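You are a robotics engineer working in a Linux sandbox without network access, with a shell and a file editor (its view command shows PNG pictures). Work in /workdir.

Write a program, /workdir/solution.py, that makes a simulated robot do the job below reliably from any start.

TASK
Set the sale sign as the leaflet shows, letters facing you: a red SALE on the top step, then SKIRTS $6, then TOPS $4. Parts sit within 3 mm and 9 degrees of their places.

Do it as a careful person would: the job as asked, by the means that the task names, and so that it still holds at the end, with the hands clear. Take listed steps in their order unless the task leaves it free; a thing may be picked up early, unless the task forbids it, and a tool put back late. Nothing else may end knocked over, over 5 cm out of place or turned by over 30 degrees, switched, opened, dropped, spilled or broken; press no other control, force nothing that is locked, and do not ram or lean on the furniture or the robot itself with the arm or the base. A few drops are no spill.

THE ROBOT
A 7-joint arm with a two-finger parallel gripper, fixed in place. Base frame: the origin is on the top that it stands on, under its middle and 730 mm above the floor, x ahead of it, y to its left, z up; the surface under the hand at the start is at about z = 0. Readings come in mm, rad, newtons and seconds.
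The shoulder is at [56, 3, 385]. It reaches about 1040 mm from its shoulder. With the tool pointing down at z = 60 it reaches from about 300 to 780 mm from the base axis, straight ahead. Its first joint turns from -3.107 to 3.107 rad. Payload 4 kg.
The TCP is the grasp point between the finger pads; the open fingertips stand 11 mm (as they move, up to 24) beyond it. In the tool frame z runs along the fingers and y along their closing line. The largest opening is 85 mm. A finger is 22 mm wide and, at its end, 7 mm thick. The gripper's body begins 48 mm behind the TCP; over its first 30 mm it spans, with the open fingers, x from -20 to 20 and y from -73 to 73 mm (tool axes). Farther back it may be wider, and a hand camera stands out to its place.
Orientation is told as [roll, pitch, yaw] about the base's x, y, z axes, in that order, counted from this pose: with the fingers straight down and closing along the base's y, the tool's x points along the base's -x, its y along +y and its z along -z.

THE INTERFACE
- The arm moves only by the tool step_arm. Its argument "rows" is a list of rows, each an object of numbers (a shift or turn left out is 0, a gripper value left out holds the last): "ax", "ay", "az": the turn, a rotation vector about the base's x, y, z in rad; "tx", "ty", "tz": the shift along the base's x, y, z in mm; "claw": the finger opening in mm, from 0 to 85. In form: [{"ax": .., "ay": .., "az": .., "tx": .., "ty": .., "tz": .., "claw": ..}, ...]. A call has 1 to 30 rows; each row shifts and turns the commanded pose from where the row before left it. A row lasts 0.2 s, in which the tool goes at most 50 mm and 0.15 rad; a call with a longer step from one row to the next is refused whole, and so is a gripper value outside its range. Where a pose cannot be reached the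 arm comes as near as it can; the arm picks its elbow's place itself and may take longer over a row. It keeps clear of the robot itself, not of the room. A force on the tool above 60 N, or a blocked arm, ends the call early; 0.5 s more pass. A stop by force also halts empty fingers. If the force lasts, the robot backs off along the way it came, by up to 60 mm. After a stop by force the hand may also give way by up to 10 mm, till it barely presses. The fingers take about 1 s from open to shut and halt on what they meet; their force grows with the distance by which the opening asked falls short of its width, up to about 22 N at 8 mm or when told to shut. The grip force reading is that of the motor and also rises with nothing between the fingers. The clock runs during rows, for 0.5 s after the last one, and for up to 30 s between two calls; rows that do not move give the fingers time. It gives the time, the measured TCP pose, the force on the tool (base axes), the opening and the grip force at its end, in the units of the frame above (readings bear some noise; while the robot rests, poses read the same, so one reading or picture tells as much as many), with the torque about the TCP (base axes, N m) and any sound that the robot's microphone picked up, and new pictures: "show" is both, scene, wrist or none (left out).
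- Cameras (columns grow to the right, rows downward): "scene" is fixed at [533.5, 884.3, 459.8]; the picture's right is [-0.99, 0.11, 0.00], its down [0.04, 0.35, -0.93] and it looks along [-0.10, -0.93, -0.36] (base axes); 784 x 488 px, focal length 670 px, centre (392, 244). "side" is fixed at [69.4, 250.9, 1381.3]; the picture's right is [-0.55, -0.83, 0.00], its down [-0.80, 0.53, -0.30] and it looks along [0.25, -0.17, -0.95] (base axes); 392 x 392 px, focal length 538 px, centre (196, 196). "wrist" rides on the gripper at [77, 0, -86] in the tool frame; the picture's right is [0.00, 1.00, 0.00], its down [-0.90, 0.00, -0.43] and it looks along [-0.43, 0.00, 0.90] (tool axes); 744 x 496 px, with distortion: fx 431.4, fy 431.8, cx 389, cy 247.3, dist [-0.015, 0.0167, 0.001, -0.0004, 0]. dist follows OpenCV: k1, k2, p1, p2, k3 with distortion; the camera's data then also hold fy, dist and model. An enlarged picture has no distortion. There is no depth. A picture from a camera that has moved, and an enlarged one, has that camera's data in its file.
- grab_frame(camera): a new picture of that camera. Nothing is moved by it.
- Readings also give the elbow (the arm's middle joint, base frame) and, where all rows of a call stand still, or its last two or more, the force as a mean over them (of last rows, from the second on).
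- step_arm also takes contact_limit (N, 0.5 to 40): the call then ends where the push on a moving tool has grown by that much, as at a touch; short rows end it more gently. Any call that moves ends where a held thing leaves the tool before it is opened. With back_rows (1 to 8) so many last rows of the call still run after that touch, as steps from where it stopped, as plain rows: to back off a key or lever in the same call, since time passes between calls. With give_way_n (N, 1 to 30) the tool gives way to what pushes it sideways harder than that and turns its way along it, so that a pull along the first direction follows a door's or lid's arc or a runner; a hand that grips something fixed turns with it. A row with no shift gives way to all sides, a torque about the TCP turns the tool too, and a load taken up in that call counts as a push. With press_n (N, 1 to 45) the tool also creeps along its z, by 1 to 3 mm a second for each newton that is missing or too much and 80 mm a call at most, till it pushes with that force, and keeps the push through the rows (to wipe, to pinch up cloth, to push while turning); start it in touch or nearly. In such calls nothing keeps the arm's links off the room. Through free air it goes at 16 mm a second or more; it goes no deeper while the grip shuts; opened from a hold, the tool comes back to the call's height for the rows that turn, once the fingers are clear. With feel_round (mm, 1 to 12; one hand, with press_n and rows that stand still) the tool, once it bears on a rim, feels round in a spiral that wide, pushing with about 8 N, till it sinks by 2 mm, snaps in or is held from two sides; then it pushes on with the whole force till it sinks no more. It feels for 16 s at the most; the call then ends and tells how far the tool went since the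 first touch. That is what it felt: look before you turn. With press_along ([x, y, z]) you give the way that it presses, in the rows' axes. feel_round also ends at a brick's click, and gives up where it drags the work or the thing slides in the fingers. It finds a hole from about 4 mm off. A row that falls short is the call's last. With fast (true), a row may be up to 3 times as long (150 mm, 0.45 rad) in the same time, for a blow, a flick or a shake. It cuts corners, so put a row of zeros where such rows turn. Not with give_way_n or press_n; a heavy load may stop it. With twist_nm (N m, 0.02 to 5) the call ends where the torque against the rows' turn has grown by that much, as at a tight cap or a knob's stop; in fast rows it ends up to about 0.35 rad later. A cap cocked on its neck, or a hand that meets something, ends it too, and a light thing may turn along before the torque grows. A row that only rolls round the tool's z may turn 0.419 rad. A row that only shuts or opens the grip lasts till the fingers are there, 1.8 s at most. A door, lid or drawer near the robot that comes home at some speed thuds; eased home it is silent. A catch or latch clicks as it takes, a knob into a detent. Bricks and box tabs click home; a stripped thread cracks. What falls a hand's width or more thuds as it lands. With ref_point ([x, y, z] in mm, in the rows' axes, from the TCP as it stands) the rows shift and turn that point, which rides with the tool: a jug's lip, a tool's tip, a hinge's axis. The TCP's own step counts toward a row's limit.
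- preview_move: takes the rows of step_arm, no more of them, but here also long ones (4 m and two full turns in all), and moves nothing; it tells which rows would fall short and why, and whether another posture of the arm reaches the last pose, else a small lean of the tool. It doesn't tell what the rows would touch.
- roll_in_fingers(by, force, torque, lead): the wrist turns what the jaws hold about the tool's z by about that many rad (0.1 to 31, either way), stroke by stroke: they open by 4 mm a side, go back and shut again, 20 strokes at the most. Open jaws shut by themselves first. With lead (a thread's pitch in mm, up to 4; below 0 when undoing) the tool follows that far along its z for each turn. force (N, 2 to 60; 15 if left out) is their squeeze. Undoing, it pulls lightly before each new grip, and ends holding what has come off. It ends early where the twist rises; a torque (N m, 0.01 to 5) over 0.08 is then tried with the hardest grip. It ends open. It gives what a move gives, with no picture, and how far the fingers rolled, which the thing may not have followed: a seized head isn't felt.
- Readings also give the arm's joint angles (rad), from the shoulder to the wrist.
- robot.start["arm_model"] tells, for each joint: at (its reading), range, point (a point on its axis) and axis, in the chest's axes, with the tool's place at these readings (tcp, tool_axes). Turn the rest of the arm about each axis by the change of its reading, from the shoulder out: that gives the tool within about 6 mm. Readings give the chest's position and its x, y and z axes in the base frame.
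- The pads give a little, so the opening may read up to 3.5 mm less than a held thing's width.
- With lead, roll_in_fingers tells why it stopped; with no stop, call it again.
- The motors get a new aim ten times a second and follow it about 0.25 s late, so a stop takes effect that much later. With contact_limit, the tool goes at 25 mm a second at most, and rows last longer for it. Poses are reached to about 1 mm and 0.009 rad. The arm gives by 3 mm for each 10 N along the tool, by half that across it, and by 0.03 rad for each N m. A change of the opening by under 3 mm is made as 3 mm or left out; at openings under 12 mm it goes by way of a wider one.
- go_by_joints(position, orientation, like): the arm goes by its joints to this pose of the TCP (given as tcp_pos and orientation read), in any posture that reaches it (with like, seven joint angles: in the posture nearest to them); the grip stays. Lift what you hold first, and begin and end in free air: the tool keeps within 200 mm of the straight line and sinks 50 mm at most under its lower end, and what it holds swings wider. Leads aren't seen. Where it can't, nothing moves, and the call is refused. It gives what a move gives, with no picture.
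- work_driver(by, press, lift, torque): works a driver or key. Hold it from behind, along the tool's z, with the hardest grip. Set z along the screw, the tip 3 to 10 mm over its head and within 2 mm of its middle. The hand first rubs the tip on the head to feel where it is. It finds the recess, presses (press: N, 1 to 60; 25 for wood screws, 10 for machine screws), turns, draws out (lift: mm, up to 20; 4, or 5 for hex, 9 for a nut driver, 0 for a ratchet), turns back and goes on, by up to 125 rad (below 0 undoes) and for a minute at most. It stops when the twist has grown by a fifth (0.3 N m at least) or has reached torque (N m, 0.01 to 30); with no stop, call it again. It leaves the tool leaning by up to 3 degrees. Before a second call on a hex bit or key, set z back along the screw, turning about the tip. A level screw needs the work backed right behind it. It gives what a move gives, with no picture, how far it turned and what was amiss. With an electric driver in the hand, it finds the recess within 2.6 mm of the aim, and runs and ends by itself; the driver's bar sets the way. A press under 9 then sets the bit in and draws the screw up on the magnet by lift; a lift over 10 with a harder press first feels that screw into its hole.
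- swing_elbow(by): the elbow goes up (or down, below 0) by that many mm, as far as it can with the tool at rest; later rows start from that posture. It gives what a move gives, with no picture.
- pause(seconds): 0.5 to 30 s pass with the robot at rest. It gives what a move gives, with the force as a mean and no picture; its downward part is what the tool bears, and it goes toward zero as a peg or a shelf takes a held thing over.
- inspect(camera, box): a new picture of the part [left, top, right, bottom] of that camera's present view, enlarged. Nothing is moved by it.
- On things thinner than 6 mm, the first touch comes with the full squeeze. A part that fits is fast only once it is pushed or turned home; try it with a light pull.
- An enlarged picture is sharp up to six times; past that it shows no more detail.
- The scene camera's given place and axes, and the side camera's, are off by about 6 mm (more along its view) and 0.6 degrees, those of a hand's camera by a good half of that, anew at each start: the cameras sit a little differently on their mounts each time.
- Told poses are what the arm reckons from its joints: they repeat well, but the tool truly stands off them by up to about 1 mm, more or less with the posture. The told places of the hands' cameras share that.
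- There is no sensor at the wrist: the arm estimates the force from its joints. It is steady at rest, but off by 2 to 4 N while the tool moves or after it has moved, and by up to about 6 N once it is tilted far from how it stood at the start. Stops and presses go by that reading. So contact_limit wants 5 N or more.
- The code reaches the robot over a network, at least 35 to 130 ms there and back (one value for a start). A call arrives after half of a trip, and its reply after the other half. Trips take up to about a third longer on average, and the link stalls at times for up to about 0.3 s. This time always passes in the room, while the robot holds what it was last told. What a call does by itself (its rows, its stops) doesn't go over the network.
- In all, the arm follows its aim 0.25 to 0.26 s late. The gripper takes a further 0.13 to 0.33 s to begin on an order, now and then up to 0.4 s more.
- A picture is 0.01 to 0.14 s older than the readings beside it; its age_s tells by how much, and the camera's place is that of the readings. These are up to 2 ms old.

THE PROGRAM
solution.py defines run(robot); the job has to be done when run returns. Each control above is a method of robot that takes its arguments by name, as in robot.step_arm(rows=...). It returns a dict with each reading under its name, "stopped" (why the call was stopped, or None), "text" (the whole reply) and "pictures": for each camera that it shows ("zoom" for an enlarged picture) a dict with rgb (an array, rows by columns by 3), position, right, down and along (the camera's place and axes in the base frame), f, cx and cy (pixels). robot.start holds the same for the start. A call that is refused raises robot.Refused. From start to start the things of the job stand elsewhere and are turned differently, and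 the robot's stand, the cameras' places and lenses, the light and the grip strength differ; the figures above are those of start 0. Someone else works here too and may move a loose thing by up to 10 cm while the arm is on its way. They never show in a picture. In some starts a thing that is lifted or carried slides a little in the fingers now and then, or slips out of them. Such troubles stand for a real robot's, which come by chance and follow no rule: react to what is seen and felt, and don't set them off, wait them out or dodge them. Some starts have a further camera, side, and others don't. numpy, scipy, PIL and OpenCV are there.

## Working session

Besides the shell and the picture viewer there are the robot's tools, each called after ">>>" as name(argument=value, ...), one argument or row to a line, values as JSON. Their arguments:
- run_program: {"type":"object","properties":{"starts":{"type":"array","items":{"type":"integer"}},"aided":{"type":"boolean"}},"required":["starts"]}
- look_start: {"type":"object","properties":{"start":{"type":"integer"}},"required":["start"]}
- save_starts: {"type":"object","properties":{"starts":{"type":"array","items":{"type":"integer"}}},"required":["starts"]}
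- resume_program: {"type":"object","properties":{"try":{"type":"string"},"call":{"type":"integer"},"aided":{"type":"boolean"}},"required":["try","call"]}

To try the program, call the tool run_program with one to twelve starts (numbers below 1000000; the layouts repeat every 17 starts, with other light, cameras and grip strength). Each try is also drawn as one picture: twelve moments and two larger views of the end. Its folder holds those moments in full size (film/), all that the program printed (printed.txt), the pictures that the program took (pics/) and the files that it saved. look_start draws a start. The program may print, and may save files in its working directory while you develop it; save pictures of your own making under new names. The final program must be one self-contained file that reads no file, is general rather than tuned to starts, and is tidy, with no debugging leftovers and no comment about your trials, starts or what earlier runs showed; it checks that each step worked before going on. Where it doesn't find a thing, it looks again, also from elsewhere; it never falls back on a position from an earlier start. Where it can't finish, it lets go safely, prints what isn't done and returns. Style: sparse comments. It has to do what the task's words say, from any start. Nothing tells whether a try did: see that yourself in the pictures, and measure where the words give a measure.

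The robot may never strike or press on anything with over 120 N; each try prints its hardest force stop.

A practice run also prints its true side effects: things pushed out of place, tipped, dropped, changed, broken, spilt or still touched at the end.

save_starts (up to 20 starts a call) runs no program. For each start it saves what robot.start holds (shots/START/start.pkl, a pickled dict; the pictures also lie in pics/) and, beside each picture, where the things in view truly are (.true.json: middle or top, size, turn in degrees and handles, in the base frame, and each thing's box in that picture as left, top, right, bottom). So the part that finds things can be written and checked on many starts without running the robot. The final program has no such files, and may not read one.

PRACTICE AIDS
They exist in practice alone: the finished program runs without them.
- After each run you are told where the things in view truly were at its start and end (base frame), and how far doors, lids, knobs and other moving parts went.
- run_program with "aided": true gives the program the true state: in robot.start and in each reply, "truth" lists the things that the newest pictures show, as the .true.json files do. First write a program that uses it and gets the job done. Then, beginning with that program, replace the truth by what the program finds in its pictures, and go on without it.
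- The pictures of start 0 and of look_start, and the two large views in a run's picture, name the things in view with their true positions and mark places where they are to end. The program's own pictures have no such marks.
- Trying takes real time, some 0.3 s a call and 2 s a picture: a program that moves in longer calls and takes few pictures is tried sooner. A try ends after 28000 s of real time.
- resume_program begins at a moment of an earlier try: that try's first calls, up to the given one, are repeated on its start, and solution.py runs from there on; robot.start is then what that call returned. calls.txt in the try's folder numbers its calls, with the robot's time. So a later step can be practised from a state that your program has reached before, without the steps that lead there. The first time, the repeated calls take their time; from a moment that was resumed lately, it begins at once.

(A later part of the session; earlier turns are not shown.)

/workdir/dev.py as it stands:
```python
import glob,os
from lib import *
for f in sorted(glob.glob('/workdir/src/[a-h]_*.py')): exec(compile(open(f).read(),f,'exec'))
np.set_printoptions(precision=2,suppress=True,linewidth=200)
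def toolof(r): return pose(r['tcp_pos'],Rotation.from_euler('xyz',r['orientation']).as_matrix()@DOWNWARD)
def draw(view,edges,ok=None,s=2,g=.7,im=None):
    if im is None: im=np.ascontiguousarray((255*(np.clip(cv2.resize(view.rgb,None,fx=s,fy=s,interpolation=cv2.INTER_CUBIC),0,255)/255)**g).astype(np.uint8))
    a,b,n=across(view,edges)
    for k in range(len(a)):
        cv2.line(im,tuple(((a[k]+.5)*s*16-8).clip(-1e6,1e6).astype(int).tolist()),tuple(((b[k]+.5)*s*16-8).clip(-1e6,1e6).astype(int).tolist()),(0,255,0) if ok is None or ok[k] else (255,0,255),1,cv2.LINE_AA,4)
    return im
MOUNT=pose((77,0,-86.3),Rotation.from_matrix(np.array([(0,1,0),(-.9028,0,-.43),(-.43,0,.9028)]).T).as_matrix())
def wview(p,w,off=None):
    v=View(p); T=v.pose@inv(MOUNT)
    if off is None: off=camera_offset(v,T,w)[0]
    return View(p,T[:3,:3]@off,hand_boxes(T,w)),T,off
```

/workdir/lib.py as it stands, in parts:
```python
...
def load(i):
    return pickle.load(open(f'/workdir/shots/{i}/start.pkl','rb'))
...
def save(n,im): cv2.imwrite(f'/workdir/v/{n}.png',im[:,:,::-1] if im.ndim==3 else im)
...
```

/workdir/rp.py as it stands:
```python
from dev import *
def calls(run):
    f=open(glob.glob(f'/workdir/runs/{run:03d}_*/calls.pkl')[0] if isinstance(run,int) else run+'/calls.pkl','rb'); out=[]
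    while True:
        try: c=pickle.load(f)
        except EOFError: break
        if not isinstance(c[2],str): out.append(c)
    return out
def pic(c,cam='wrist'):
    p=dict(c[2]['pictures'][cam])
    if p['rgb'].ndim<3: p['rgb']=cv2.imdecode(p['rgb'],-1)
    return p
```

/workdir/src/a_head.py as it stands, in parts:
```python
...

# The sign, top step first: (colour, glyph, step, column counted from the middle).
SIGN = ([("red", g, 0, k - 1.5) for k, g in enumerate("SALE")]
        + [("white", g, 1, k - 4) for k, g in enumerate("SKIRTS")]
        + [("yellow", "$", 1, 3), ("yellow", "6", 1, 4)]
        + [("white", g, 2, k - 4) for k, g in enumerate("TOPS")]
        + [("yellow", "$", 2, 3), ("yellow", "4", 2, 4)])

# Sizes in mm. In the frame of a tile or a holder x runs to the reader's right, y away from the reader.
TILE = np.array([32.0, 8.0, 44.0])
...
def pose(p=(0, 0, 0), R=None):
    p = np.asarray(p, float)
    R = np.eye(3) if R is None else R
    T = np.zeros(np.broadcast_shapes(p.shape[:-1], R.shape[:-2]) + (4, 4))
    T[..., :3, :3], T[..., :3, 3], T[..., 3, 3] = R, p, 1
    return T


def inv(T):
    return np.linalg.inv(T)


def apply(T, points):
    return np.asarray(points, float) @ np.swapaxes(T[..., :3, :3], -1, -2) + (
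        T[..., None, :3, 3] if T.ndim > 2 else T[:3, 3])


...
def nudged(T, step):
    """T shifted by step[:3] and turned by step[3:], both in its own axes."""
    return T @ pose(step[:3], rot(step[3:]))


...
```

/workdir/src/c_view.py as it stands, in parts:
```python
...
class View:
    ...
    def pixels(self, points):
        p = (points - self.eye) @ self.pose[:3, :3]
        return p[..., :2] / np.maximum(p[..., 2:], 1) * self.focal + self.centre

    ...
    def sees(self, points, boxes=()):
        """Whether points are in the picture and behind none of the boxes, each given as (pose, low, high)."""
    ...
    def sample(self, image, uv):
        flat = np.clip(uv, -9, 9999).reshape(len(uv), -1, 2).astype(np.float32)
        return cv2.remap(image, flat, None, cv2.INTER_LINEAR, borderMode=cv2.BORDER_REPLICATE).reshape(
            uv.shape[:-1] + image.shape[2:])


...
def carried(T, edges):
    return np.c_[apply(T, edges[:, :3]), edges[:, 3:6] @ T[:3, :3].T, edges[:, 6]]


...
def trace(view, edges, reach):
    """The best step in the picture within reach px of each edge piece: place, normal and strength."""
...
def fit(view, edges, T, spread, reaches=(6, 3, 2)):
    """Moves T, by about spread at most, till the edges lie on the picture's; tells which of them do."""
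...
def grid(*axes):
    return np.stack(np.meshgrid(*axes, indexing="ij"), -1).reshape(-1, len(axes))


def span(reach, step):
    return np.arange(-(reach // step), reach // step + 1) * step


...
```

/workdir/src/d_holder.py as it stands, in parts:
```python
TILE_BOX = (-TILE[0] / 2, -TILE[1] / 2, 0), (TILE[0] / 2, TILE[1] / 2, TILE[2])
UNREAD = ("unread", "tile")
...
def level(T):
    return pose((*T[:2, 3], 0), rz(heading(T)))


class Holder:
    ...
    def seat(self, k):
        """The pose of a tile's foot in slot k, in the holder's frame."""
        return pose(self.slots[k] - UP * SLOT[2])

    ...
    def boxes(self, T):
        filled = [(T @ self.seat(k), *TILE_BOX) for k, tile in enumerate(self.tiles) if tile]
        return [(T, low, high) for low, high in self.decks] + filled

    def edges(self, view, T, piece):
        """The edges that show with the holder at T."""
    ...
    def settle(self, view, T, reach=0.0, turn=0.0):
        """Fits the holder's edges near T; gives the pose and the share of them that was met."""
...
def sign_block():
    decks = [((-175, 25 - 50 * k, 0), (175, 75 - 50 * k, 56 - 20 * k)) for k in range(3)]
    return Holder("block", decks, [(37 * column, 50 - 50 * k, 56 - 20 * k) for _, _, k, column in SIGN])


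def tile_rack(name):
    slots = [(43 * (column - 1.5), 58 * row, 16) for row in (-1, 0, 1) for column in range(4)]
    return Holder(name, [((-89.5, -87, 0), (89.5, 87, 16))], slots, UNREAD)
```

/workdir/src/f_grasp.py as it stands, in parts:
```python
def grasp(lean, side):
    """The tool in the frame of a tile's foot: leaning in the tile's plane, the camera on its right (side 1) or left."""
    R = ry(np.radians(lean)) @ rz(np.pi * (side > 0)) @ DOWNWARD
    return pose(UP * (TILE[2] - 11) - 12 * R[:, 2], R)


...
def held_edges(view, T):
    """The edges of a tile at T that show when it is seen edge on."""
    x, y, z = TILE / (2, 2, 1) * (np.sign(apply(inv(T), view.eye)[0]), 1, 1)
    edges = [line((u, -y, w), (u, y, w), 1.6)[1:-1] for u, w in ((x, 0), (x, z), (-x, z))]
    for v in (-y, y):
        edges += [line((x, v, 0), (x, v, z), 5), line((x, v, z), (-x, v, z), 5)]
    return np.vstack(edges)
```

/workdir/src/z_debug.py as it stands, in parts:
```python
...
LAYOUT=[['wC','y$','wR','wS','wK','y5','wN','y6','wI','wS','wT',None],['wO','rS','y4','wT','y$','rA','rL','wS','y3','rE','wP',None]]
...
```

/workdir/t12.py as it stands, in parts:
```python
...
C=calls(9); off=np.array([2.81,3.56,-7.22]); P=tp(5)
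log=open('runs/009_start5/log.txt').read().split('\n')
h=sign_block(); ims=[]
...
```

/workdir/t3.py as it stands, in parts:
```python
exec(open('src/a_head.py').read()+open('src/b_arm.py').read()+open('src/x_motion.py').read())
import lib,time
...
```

View /workdir/v/ins.png

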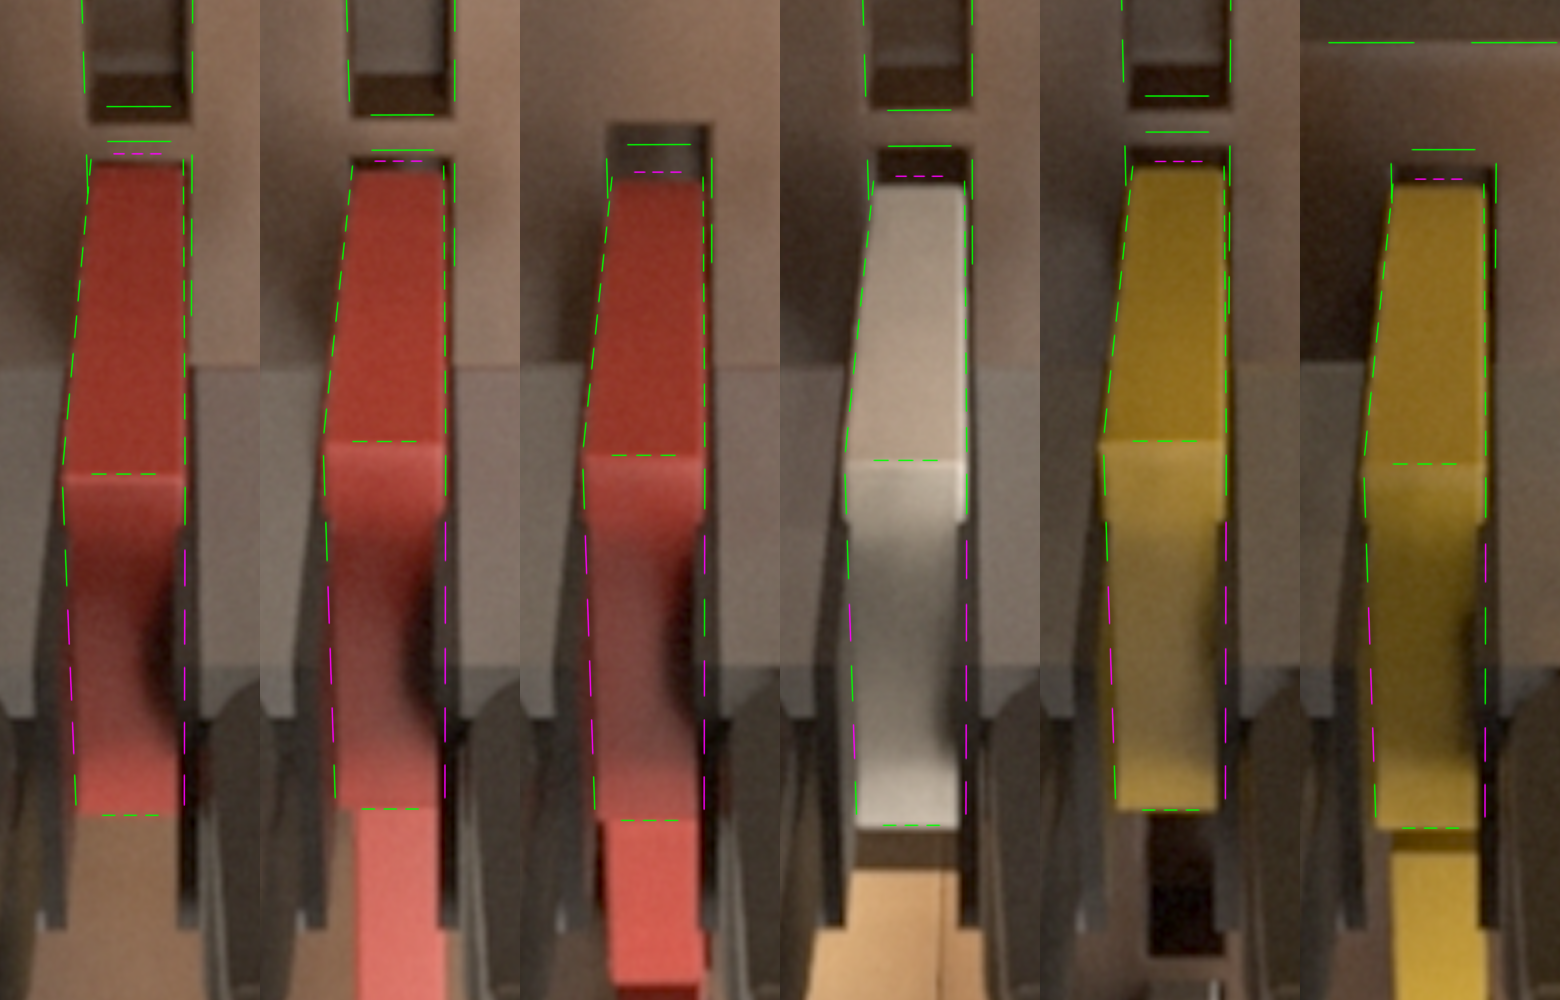

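```bash
cd /workdir; cat > t13.py <<'E'
from rp import *
C=calls(9); off=np.array([2.81,3.56,-7.22]); P=tp(5)
h=sign_block(); ims=[]
for n in (24,28):
    v,tool,_=wview(pic(C[n]),8,off)
    T0=tool@inv(grasp(4,1)); v.hand.append((T0,*TILE_BOX))
    B,q=h.settle(v,P[0],6,.03); e=h.edges(v,B,7)
    f,nm,s=trace(v,carried(B,e),8); r=((v.pixels(apply(B,e[:,:3]))-f)*nm).sum(1)
    cross=np.abs(e[:,4])>0.1
    print(n,q,(B[:3,3]-P[0][:3,3]))
    for x,rr,ss in zip(e[cross],r[cross],s[cross]): print('  ',x[:3],'dir %+d'%np.sign(x[4]),'%.1f px s%.2f'%(rr,ss))
    ims.append(draw(v,carried(B,e),np.abs(r)<1,2)[:,400:1200])
save('blk',np.hstack(ims))
E
python t13.py | awk 'NR<75'
```

```text
Traceback (most recent call last):
  File "/workdir/t13.py", line 5, in <module>
    v,tool,_=wview(pic(C[n]),8,off)
                   ~~~^^^^^^
  File "/workdir/rp.py", line 10, in pic
    p=dict(c[2]['pictures'][cam])
           ~~~~~~~~~~~~~~~~^^^^^
KeyError: 'wrist'
```

View /workdir/v/blk.png

```text
The path /workdir/v/blk.png does not exist. Please provide a valid path.
```

```bash
cd /workdir; sed -i 's/(24,28)/(23,28)/' t13.py; python t13.py | awk 'NR<75'
```

```text
23 0.9347826086956522 [ 0.7  -2.15  0.86]
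   [-72.25  50.    56.  ] dir +1 -3.4 px s0.53
   [-38.75  50.    56.  ] dir -1 4.2 px s0.21
   [-35.25  50.    56.  ] dir +1 -4.4 px s0.50
   [-1.75 50.   56.  ] dir -1 4.9 px s0.17
   [ 1.75 50.   56.  ] dir +1 -5.5 px s0.33
   [-131.25    0.     36.  ] dir -1 0.2 px s0.30
   [-127.75    0.     36.  ] dir +1 0.2 px s0.55
   [-94.25   0.    36.  ] dir -1 -0.3 px s0.26
   [-90.75   0.    36.  ] dir +1 0.3 px s0.54
   [-57.25   0.    36.  ] dir -1 -0.3 px s0.28
   [-53.75   0.    36.  ] dir +1 -0.1 px s0.49
   [-20.25   0.    36.  ] dir -1 -0.0 px s0.21
   [-16.75   0.    36.  ] dir +1 -0.4 px s0.43
   [16.75  0.   36.  ] dir -1 -0.2 px s0.24
   [20.25  0.   36.  ] dir +1 -0.6 px s0.35
   [-164.75  -50.     16.  ] dir +1 0.3 px s0.45
   [-131.25  -50.     16.  ] dir -1 0.4 px s0.45
   [-127.75  -50.     16.  ] dir +1 0.1 px s0.63
   [-94.25 -50.    16.  ] dir -1 0.0 px s0.40
   [-90.75 -50.    16.  ] dir +1 0.3 px s0.59
   [-57.25 -50.    16.  ] dir -1 0.3 px s0.36
   [-53.75 -50.    16.  ] dir +1 -0.3 px s0.51
   [-20.25 -50.    16.  ] dir -1 -0.1 px s0.28
28 0.8913043478260869 [ 0.78 -1.83  1.15]
   [-38.75  50.    56.  ] dir -1 5.2 px s0.33
   [-35.25  50.    56.  ] dir +1 -5.0 px s0.50
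   [-1.75 50.   56.  ] dir -1 6.7 px s0.23
   [ 1.75 50.   56.  ] dir +1 -7.2 px s0.41
   [-94.25   0.    36.  ] dir -1 -0.1 px s0.32
   [-90.75   0.    36.  ] dir +1 0.2 px s0.53
   [-57.25   0.    36.  ] dir -1 -0.2 px s0.31
   [-53.75   0.    36.  ] dir +1 -0.0 px s0.49
   [-20.25   0.    36.  ] dir -1 -0.2 px s0.24
   [-16.75   0.    36.  ] dir +1 -0.5 px s0.45
   [16.75  0.   36.  ] dir -1 -0.2 px s0.25
   [20.25  0.   36.  ] dir +1 -1.0 px s0.35
   [-94.25 -50.    16.  ] dir -1 0.1 px s0.50
   [-90.75 -50.    16.  ] dir +1 0.2 px s0.63
   [-57.25 -50.    16.  ] dir -1 0.4 px s0.47
   [-53.75 -50.    16.  ] dir +1 -0.1 px s0.51
   [-20.25 -50.    16.  ] dir -1 -0.0 px s0.37
```

View /workdir/v/blk.png

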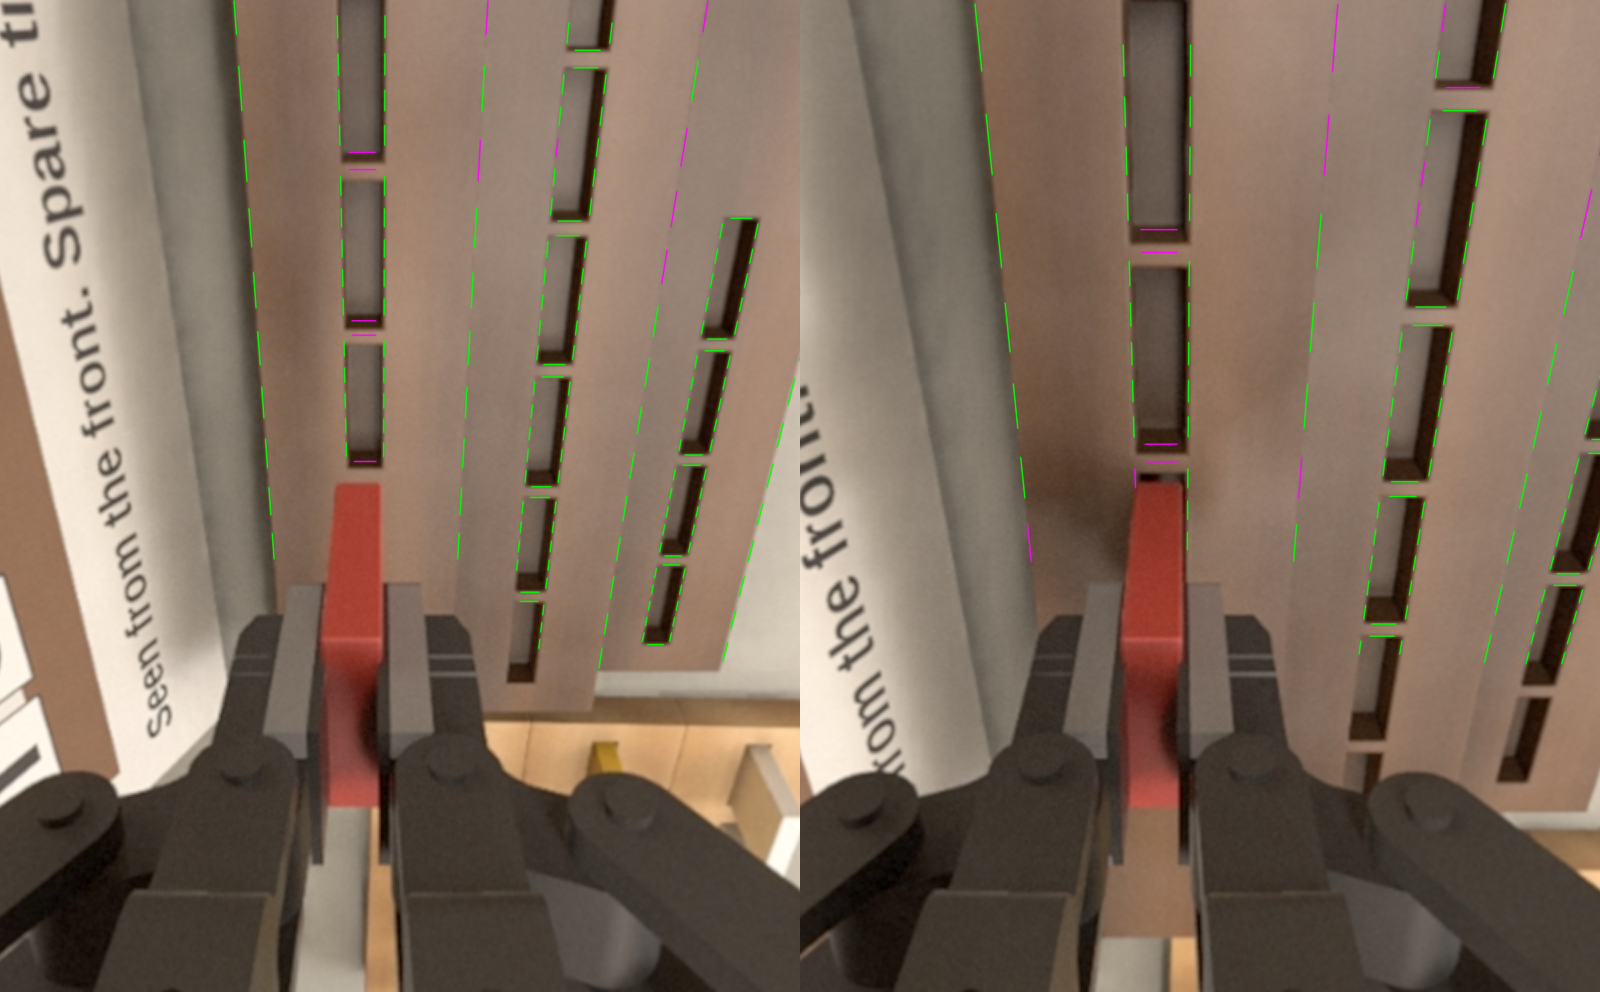

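```bash
cd /workdir; cat > t14.py <<'E'
from rp import *
from scipy.optimize import least_squares
# per-edge offsets, measured over many views of the (nearly) empty block
views=[]
for i in (0,2,3,5,6,7,9,11,12,13,16,1):
    r=load(i); v,T,off=wview(r['pictures']['wrist'],r['grip_width']); views.append((v,tp(i)[0]))
C=calls(9); off=np.array([2.81,3.56,-7.22]); P=tp(5)
for n in (11,23,25,28):
    v,tool,_=wview(pic(C[n]),C[n][2].get('grip_width',24),off)
    if n>11: v.hand.append((tool@inv(grasp(4,1)),*TILE_BOX))
    views.append((v,P[0]))
h=sign_block()
names=['x%d'%k for k in range(18)]+['len','wid','y0','y2','z0','z2','xl','xr','d0','d1','d2','d3']
p0=np.r_[h.slots[:,0],33.5,9.5,50,-50,56,16,-175,175,75,25,-25,-75]
def model(p):
    ys=[p[20],0,p[21]]; zs=[p[22],36,p[23]]; parts=[]
    for k,s in enumerate(SIGN):
        c=np.array([p[k],ys[s[2]]]); d=np.array(p[18:20])/2; z=zs[s[2]]
        cs=[(*(c+d*m),z) for m in ((-1,-1),(-1,1),(1,1),(1,-1))]
        for j in range(4):
            a,b=np.array(cs[j-1]),np.array(cs[j]); n=2 if j%2 else 4
            parts.append(np.c_[a+(np.arange(n)[:,None]+.5)/n*(b-a),np.tile([*(b-a)*.25/n,1],(n,1))])
    for k in range(3):
        cs=[(p[24],p[27+k],zs[k]),(p[24],p[26+k],zs[k]),(p[25],p[26+k],zs[k]),(p[25],p[27+k],zs[k])]
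        for j in range(4):
            if j==2 and k>0: continue
            a,b=np.array(cs[j-1]),np.array(cs[j]); n=3 if j%2 else 12
            parts.append(np.c_[a+(np.arange(n)[:,None]+.5)/n*(b-a),np.tile([*(b-a)*.25/n,0],(n,1))])
    return np.vstack(parts)
Ts=[h.settle(v,T,8,.03)[0] for v,T in views]; p=p0.copy()
for reach in (8,5,3,2):
    e=model(p); obs=[]
    for (v,_),T in zip(views,Ts):
        ok=v.sees(apply(T,e[:,:3]),h.boxes(T)); f,nm,s=trace(v,carried(T,e),reach); ok&=s>.03; obs.append((ok,f[ok],nm[ok]))
    def res(x):
        e=model(x[:30]); out=[(x[:30]-p0)*.02,[(x[4]+148)*100,(x[8])*100]]
        for k,((v,_),T,(ok,f,nm)) in enumerate(zip(views,Ts,obs)):
            out.append(((v.pixels(apply(nudged(T,x[30+6*k:36+6*k]*[1,1,1,.003,.003,.003]),e[ok,:3]))-f)*nm).sum(1))
        return np.concatenate(out)
    s=least_squares(res,np.r_[p,np.zeros(6*len(views))],loss='soft_l1' if reach>3 else 'cauchy',f_scale=.4,max_nfev=12)
    p=s.x[:30]; Ts=[nudged(T,s.x[30+6*k:36+6*k]*[1,1,1,.003,.003,.003]) for k,T in enumerate(Ts)]
    print(reach,np.median(np.abs(s.fun)))
print(' '.join('%s=%.2f'%x for x in zip(names,p)))
print(np.mean([(inv(P)@T)[:3,3] for (v,P),T in zip(views,Ts)],0))
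E
python t14.py
```

```text
8 0.19807157945241063
5 0.18315828862989908
3 0.1588019506971581
2 0.1535004163816806
x0=-57.53 x1=-20.50 x2=16.48 x3=53.49 x4=-148.00 x5=-111.00 x6=-73.96 x7=-37.00 x8=0.00 x9=36.98 x10=106.98 x11=143.98 x12=-147.89 x13=-110.92 x14=-73.93 x15=-36.93 x16=106.91 x17=143.95 len=33.53 wid=9.49 y0=50.01 y2=-49.92 z0=56.25 z2=15.89 xl=-176.85 xr=173.08 d0=75.26 d1=25.10 d2=-24.80 d3=-74.67
[ 1.86  0.33 -0.04]
```

```bash
cd /workdir; python - <<'E'
s=open('src/a_head.py').read()
old=s[s.index('# The sign, top step first'):s.index('# Sizes in mm')]
new='''# The sign, top step first: (colour, glyph, step, mm to the right of the block's middle).
SIGN = ([("red", g, 0, 37 * k - 55.5) for k, g in enumerate("SALE")]
        + [("white", g, 1, 37 * k - 146) for k, g in enumerate("SKIRTS")]
        + [("yellow", "$", 1, 109), ("yellow", "6", 1, 146)]
        + [("white", g, 2, 37 * k - 146) for k, g in enumerate("TOPS")]
        + [("yellow", "$", 2, 109), ("yellow", "4", 2, 146)])

'''
open('src/a_head.py','w').write(s.replace(old,new))
s=open('src/d_holder.py').read()
s=s.replace("[(37 * column, 50 - 50 * k, 56 - 20 * k) for _, _, k, column in SIGN]","[(x, 50 - 50 * k, 56 - 20 * k) for _, _, k, x in SIGN]")
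open('src/d_holder.py','w').write(s)
E
cat > t15.py <<'E'
from rp import *
from scipy.optimize import least_squares
views=[]
full=lambda k:[n and UNREAD for n in LAYOUT[k]]
for i,k in ((2,1),(4,1),(5,0),(6,1),(7,0),(8,1),(11,0),(12,1),(14,1)):
    r=load(i); v,T,off=wview(r['pictures']['wrist'],r['grip_width']); views.append((v,tp(i)[k+1],full(k)))
C=calls(9); off=np.array([2.81,3.56,-7.22]); P=tp(5)
log=open('runs/009_start5/log.txt').read().split('\n'); occ=[full(0),full(1)]; cnt=0
for l in log:
    w=l.split()
    if 'MOVE' in l: k=int('right' in l); j=int(l.split('rack')[1].split()[0]); cnt=0
    if ' grip ' in l: occ[k]=list(occ[k]); occ[k][j]=None
    if 'track' in l and 'rack ' in l.split('track')[1] and float(w[-1])>.8 and cnt<2 and len(views)<45 and (int(w[0])<95 or 127<int(w[0])<195 or int(w[0])>320):
        cnt+=1; n=int(w[0]); views.append((wview(pic(C[n]),24,off)[0],P[k+1],occ[k]))
names='px py len wid zdeck xl xr yl yr tlen twid ztop'.split()
p0=np.array([43,58,33.5,9.5,16,-89.5,89.5,-87,87,32,8,49.])
def rimn(lo,hi,z,ns,sg):
    cs=[(lo[0],lo[1],z),(lo[0],hi[1],z),(hi[0],hi[1],z),(hi[0],lo[1],z)]; parts=[]
    for j in range(4):
        a,b=np.array(cs[j-1]),np.array(cs[j]); n=ns[j%2]
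        parts.append(np.c_[a+(np.arange(n)[:,None]+.5)/n*(b-a),np.tile([*(b-a)*.25/n,sg],(n,1))])
    return np.vstack(parts)
def model(p):
    cs=[np.array([p[0]*(c-1.5),p[1]*r]) for r in (-1,0,1) for c in range(4)]
    return np.vstack([rimn(p[[5,7]],p[[6,8]],p[4],(10,10),0)]+[rimn(c-p[2:4]/2,c+p[2:4]/2,p[4],(4,2),1) for c in cs]+[rimn(c-p[9:11]/2,c+p[9:11]/2,p[11],(4,2),0) for c in cs])
h=tile_rack('r'); Ts=[]; V=[]
for v,T,o in views:
    h.tiles=o; F,q=h.settle(v,T,8,.03)
    if q>.75: Ts.append(F); V.append((v,T,o))
views=V; print(len(V)); p=p0.copy(); N=len(p)
for reach in (5,3,2):
    e=model(p); obs=[]
    for (v,_,o),T in zip(views,Ts):
        h.tiles=o; m=np.array([bool(x) for x in o])
        ok=v.sees(apply(T,e[:,:3]),h.boxes(T))&np.r_[np.ones(40,bool),np.repeat(~m,12),np.repeat(m,12)]; f,nm,s=trace(v,carried(T,e),reach); ok&=s>.03; obs.append((ok,f[ok],nm[ok]))
    def res(x):
        e=model(x[:N]); out=[(x[:N]-p0)*.02,[(x[1]-58)*100,(x[4]-16)*100]]
        for k,((v,_,_),T,(ok,f,nm)) in enumerate(zip(views,Ts,obs)):
            out.append(((v.pixels(apply(nudged(T,x[N+6*k:N+6+6*k]*[1,1,1,.003,.003,.003]),e[ok,:3]))-f)*nm).sum(1))
        return np.concatenate(out)
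    s=least_squares(res,np.r_[p,np.zeros(6*len(views))],loss='soft_l1' if reach>3 else 'cauchy',f_scale=.4,max_nfev=8)
    p=s.x[:N]; Ts=[nudged(T,s.x[N+6*k:N+6+6*k]*[1,1,1,.003,.003,.003]) for k,T in enumerate(Ts)]
    print(reach,np.median(np.abs(s.fun)))
print(' '.join('%s=%.2f'%x for x in zip(names,p)))
print(np.mean([(inv(P)@T)[:3,3] for (v,P,_),T in zip(views,Ts)],0))
E
time python t15.py; python - <<'E'
import json
print([t for t in json.load(open('/workdir/shots/5/pics/000_scene.true.json'))['things']][:2])
E
```

```text
38
5 0.15929884167111302
3 0.1400231015249781
2 0.1383471656482584
px=42.99 py=58.00 len=33.80 wid=9.82 zdeck=16.00 xl=-90.00 xr=89.82 yl=-86.84 yr=86.76 tlen=31.84 twid=7.91 ztop=49.11
[-0.93  2.64  0.66]
[{'name': 'sign block', 'centre': [389.0, 158.0, 28.0], 'size': [350.0, 150.0, 56.0], 'yaw': -89.0, 'tilt': 0, 'foot_top_z': [0.0, 56.0], 'box': [277, 222, 493, 378]}, {'name': 'letter tile', 'centre': [268.0, -133.0, 27.0], 'size': [32.0, 8.0, 44.0], 'yaw': -86.0, 'tilt': 0, 'foot_top_z': [5.0, 49.0], 'box': [546, 224, 556, 249]}]
real	0m21.372s
user	0m26.130s
sys	0m0.680s
```

```bash
cd /workdir; sed -i 's/((-89.5, -87, 0), (89.5, 87, 16))/((-90, -87, 0), (90, 87, 16))/' src/d_holder.py; cat > t16.py <<'E'
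from rp import *
C=calls(9); off=np.array([2.81,3.56,-7.22]); P=tp(5)
log=open('runs/009_start5/log.txt').read().split('\n')
h=sign_block(); ims=[]
for l in log:
    if 'MOVE' in l: k=int(l.split('block')[1].split()[0]); lean=int(l.split('(')[-1].split(',')[0])
    if 'insert' in l:
        n=int(l.split()[0]); out=[]
        m=max(j for j in range(n) if C[j][2].get('pictures'))
        for j in (m,n):
            v,tool,_=wview(pic(C[j]),8,off)
            T0=tool@inv(grasp(lean,1)); e=held_edges(v,T0)
            F,g=fit(v,e,T0,(2,1,.5,.002,.002,.002),(6,3,2))
            f,nm,s=trace(v,carried(F,e[:9]),7); r=(f-v.pixels(apply(F,e[:9,:3])))[:,1].reshape(3,3).mean(1)
            if j==m: out.append('res foot/top/far %s'%r)
            v.hand.append((F,*TILE_BOX))
            B,q=h.settle(v,P[0],6,.03); S=pose((B@h.seat(k))[:3,3],level(B)[:3,:3])
            out.append('%s q%.2f'%((inv(S)@F)[:3,3],q))
        print(n,k,l.split()[3],' -> '.join(out)); h.tiles[k]=('a','b')
# tile foot seen from the side in the scene camera
d=pickle.load(open('runs/004_start5/s8.pkl','rb')); z=list(d['r']['pictures'].values())[0]['rgb']
d=pickle.load(open('runs/004_start5/z8.pkl','rb')); y=list(d['r']['pictures'].values())[0]['rgb']
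save('foot',np.hstack([cv2.resize(z,(700,500)),cv2.resize(y,(700,500))]))
E
python t16.py
```

```text
30 0 False res foot/top/far [ 1.53  1.79 -0.03] -> [ 3.82  0.06 15.43] q0.94 -> [ 3.44 -0.09 11.16] q0.92
48 1 False res foot/top/far [-1.48  0.66 -0.07] -> [ 2.16  0.11 15.45] q0.92 -> [ 1.06  0.14 10.19] q0.90
67 2 False res foot/top/far [-0.1   0.42 -0.14] -> [ 2.71 -0.01 15.43] q0.89 -> [ 2.14  0.15 11.19] q0.89
86 3 False res foot/top/far [ 2.1   0.1  -0.09] -> [-2.52  0.09 14.58] q0.91 -> [-2.3  -0.19 11.14] q0.91
147 5 True res foot/top/far [ 2.24 -0.04  0.65] -> [-0.31  0.02 15.15] q0.82 -> [-0.37 -0.01  1.36] q0.75
165 6 False res foot/top/far [ 2.22  0.07 -0.07] -> [ 0.33  0.3  15.5 ] q0.71 -> [-0.06 -0.47  1.55] q0.78
184 7 True res foot/top/far [ 1.21 -0.13  0.15] -> [-0.47 -0.68 14.47] q0.73 -> [-0.13 -0.14  0.91] q0.66
200 8 True res foot/top/far [ 2.45  0.04 -0.05] -> [-0.06  0.16 15.32] q0.76 -> [0.11 0.4  2.27] q0.62
260 10 False res foot/top/far [ 1.89 -0.28  0.32] -> [ 1.76 -0.24 15.37] q0.80 -> [ 0.84 -0.52  9.05] q0.79
281 11 False res foot/top/far [ 1.97 -0.03  0.1 ] -> [ 1.45  0.35 14.68] q0.72 -> [0.55 0.4  8.84] q0.65
340 13 True res foot/top/far [ 0.28  0.02 -0.7 ] -> [-0.96  0.52 14.28] q0.81 -> [-1.25  0.62  1.23] q0.70
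359 14 True res foot/top/far [ 2.22  0.39 -0.55] -> [-0.5   0.4  15.27] q0.82 -> [0.02 0.68 0.88] q0.77
378 15 True res foot/top/far [ 3.48  0.36 -0.12] -> [ 1.64 -0.45 15.25] q0.82 -> [ 1.62 -0.27  0.64] q0.70
394 16 True res foot/top/far [ 0.38 -0.13 -1.4 ] -> [ 0.04  0.26 15.43] q0.85 -> [0.71 0.04 0.96] q0.77
```

View /workdir/v/foot.png

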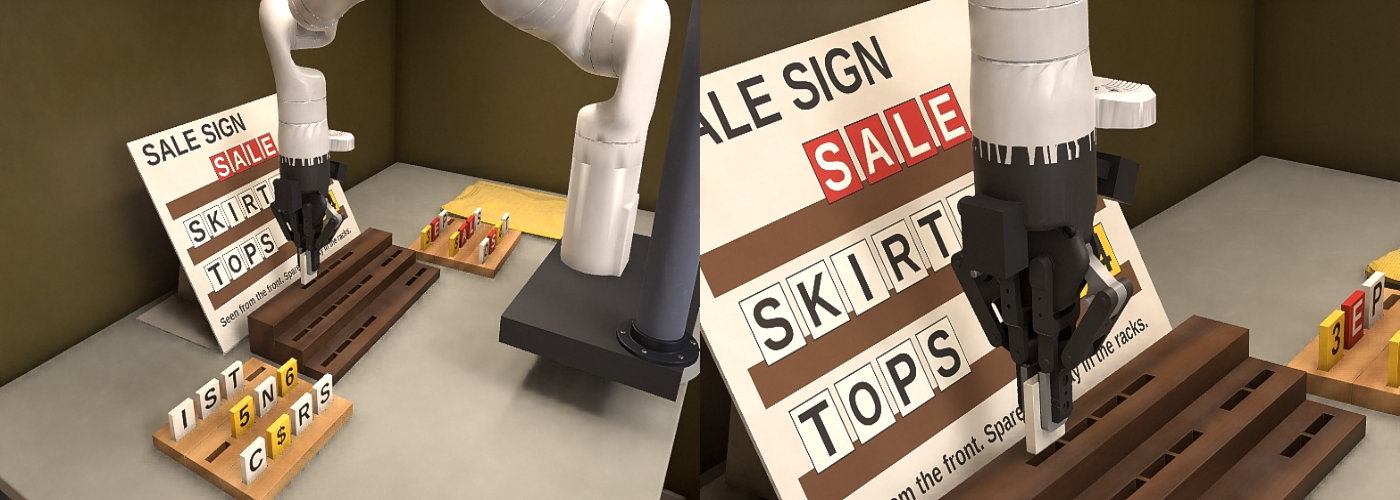

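```bash
cd /workdir; cat > t17.py <<'E'
from rp import *
C=calls(9); off=np.array([2.81,3.56,-7.22]); P=tp(5)
rows=[]; big=[]
for n,k in ((3,1),(8,2)):
    v,tool,_=wview(pic(C[n]),24,off); h=tile_rack('r'); T,q=h.settle(v,P[k],6,.03); print(q,apply(inv(T),v.eye))
    ims=[]
    for j in range(12):
        zs,xs=np.arange(47,5,-.333),np.arange(-18,18,.333)
        pts=grid(zs,xs,[-4])[:,[1,2,0]].reshape(len(zs),len(xs),3)
        ims.append(v.sample(v.rgb,v.pixels(apply(T@h.seat(j),pts))))
        top=grid(span(10,2),span(2,1),[44]); print(LAYOUT[k-1][j],np.median(v.sample(v.tone,v.pixels(apply(T@h.seat(j),top))[None])[0],0))
    rows.append(np.hstack(ims)); big.append(cv2.resize(v.rgb,(648,432)))
save('faces',np.vstack(rows+[np.hstack(big)]).astype(np.uint8))
E
echo "LAYOUT=[['wC','y\$','wR','wS','wK','y5','wN','y6','wI','wS','wT',None],['wO','rS','y4','wT','y\$','rA','rL','wS','y3','rE','wP',None]]" >/dev/null; python t17.py; python -c "
import cv2,PIL; print(cv2.__version__,PIL.__version__)"
```

```text
0.8362573099415205 [ -62.01 -219.29  280.34]
wC [ 0.3  -0.07 -0.1 ]
y$ [ 0.24 -0.01  0.7 ]
wR [ 0.3  -0.07 -0.12]
wS [ 0.3  -0.07 -0.13]
wK [ 0.3  -0.07 -0.08]
y5 [ 0.24 -0.01  0.71]
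wN [ 0.3  -0.07 -0.11]
y6 [ 0.28 -0.05  0.63]
wI [ 0.29 -0.07 -0.04]
wS [ 0.3  -0.07 -0.06]
wT [ 0.3  -0.07 -0.08]
None [-0.24  0.02  0.03]
0.9655172413793104 [  67.19 -204.33  265.01]
wO [ 0.47 -0.02 -0.02]
rS [-0.64  0.95  0.04]
y4 [0.35 0.09 0.87]
wT [ 0.5  -0.06 -0.03]
y$ [0.29 0.15 0.95]
rA [-0.78  1.03  0.07]
rL [-0.79  1.07  0.08]
wS [ 0.48 -0.04 -0.02]
y3 [0.29 0.13 0.95]
rE [-0.81  1.04  0.08]
wP [ 0.43 -0.   -0.01]
None [-0.06  0.    0.01]
4.12.0 12.3.0Traceback (most recent call last):
  File "/workdir/t17.py", line 13, in <module>
    save('faces',np.vstack(rows+[np.hstack(big)]).astype(np.uint8))
                 ~~~~~~~~~^^^^^^^^^^^^^^^^^^^^^^^
    return _nx.concatenate(arrs, 0, dtype=dtype, casting=casting)
           ~~~~~~~~~~~~~~~^^^^^^^^^^^^^^^^^^^^^^^^^^^^^^^^^^^^^^^
ValueError: all the input array dimensions except for the concatenation axis must match exactly, but along dimension 1, the array at index 0 has size 1308 and the array at index 2 has size 1296
```

View /workdir/v/faces.png

```text
The path /workdir/v/faces.png does not exist. Please provide a valid path.
```

```bash
cd /workdir; sed -i 's/(648,432)/(654,436)/' t17.py; python t17.py >/dev/null
```

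```text
(no output)
```

View /workdir/v/faces.png

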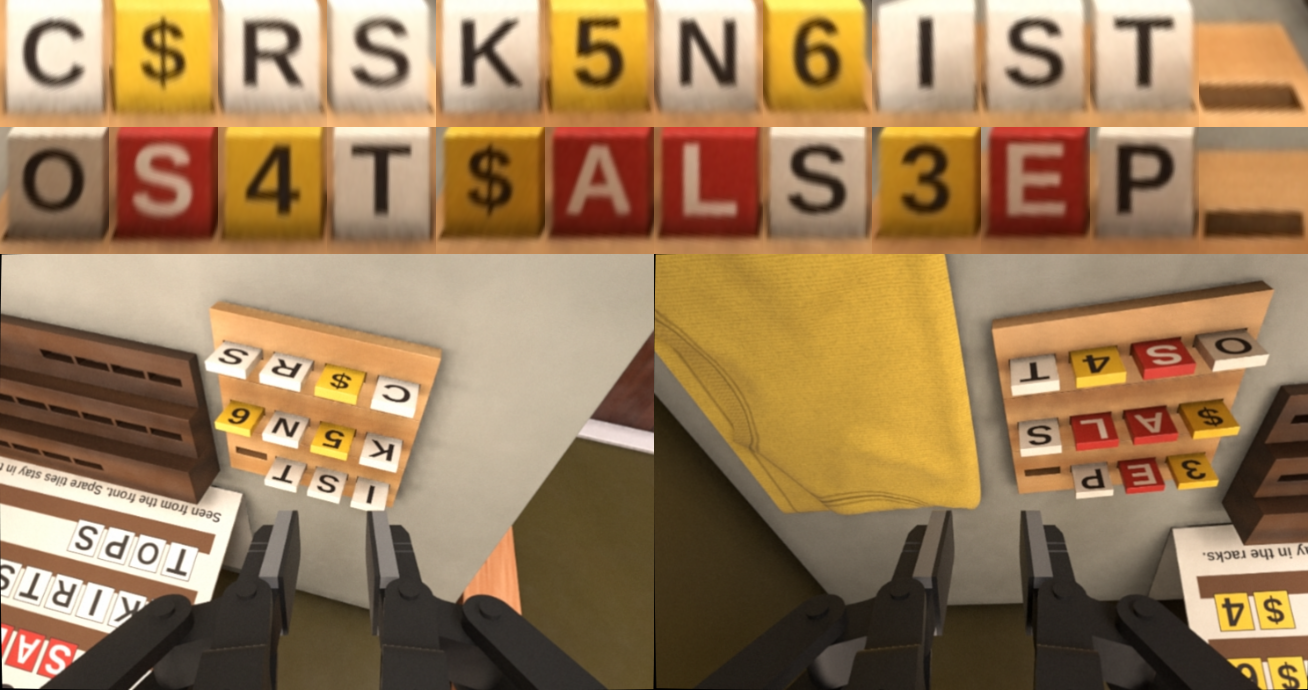

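```bash
cd /workdir; cat > t19.py <<'E'
from rp import *
C=calls(9); off=np.array([2.81,3.56,-7.22]); P=tp(5)
G={}
for n,k in ((3,1),(8,2)):
    v,tool,_=wview(pic(C[n]),24,off); h=tile_rack('r'); T,q=h.settle(v,P[k],6,.03)
    for j in range(12):
        nme=LAYOUT[k-1][j]
        if not nme: continue
        zs,xs=np.arange(46,10,-.2),np.arange(-18,18,.2)
        pts=grid(zs,xs,[-4])[:,[1,2,0]].reshape(len(zs),len(xs),3)
        g=v.sample(v.rgb,v.pixels(apply(T@h.seat(j),pts)))[...,1]; g=g if nme[0]=='r' else -g
        core=g[18:160,25:155]; lo,hi=np.percentile(core,30),np.percentile(core,96); b=((g-lo)/(hi-lo)>.5).astype(np.uint8); b[:16]=0; b[:,:22]=0; b[:,-22:]=0; b[162:]=0
        nn,lab,st,_=cv2.connectedComponentsWithStats(b); m=1+st[1:,4].argmax(); b=(lab==m).astype(np.float32); x,y,w,hh=st[m,:4]
        print(nme,'x %.1f w %.1f z %.1f h %.1f'%(xs[x]+w*.1,w*.2,zs[y]-hh*.1,hh*.2))
        M=np.float32([[1,0,70-(x+w/2)],[0,1,70-(y+hh/2)]]); G.setdefault(nme[1],[]).append(cv2.warpAffine(b,M,(140,140)))
out=[];ims=[]
for c in sorted(G):
    b=cv2.resize(np.mean(G[c],0),(20,20),interpolation=cv2.INTER_AREA)>.5; out.append('    "%s": "%s",'%(c,np.packbits(b).tobytes().hex())); ims.append(np.kron(b,np.ones((4,4)))*255)
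open('v/glyphs.txt','w').write('\n'.join(out)+'\n'); save('glyphs',np.hstack(ims).astype(np.uint8))
E
python t19.py | paste - - - 
```

```text
wC x -0.3 w 19.8 z 29.3 h 22.2	y$ x 0.2 w 14.4 z 29.4 h 22.8	wR x 0.1 w 19.0 z 29.3 h 21.4
wS x -0.0 w 18.4 z 29.2 h 22.8	wK x 0.6 w 20.0 z 28.9 h 22.2	y5 x 0.1 w 15.8 z 29.2 h 22.8
wN x 0.1 w 18.6 z 29.2 h 21.6	y6 x 0.1 w 15.4 z 29.2 h 22.8	wI x 0.1 w 5.0 z 29.1 h 23.4
wS x -0.1 w 19.0 z 29.2 h 22.8	wT x -0.1 w 19.0 z 29.3 h 23.0	wO x -0.3 w 20.2 z 29.2 h 20.8
rS x -0.2 w 19.2 z 29.6 h 23.6	y4 x 0.1 w 17.8 z 29.2 h 22.8	wT x -0.0 w 19.6 z 29.3 h 23.0
y$ x 0.1 w 14.6 z 29.1 h 23.4	rA x -0.2 w 20.4 z 29.6 h 22.8	rL x 0.5 w 17.8 z 29.6 h 24.0
wS x -0.0 w 18.8 z 29.4 h 22.8	y3 x -0.2 w 15.6 z 29.5 h 23.0	rE x 0.2 w 19.2 z 29.8 h 23.6
wP x 0.3 w 18.6 z 29.5 h 23.0		
```

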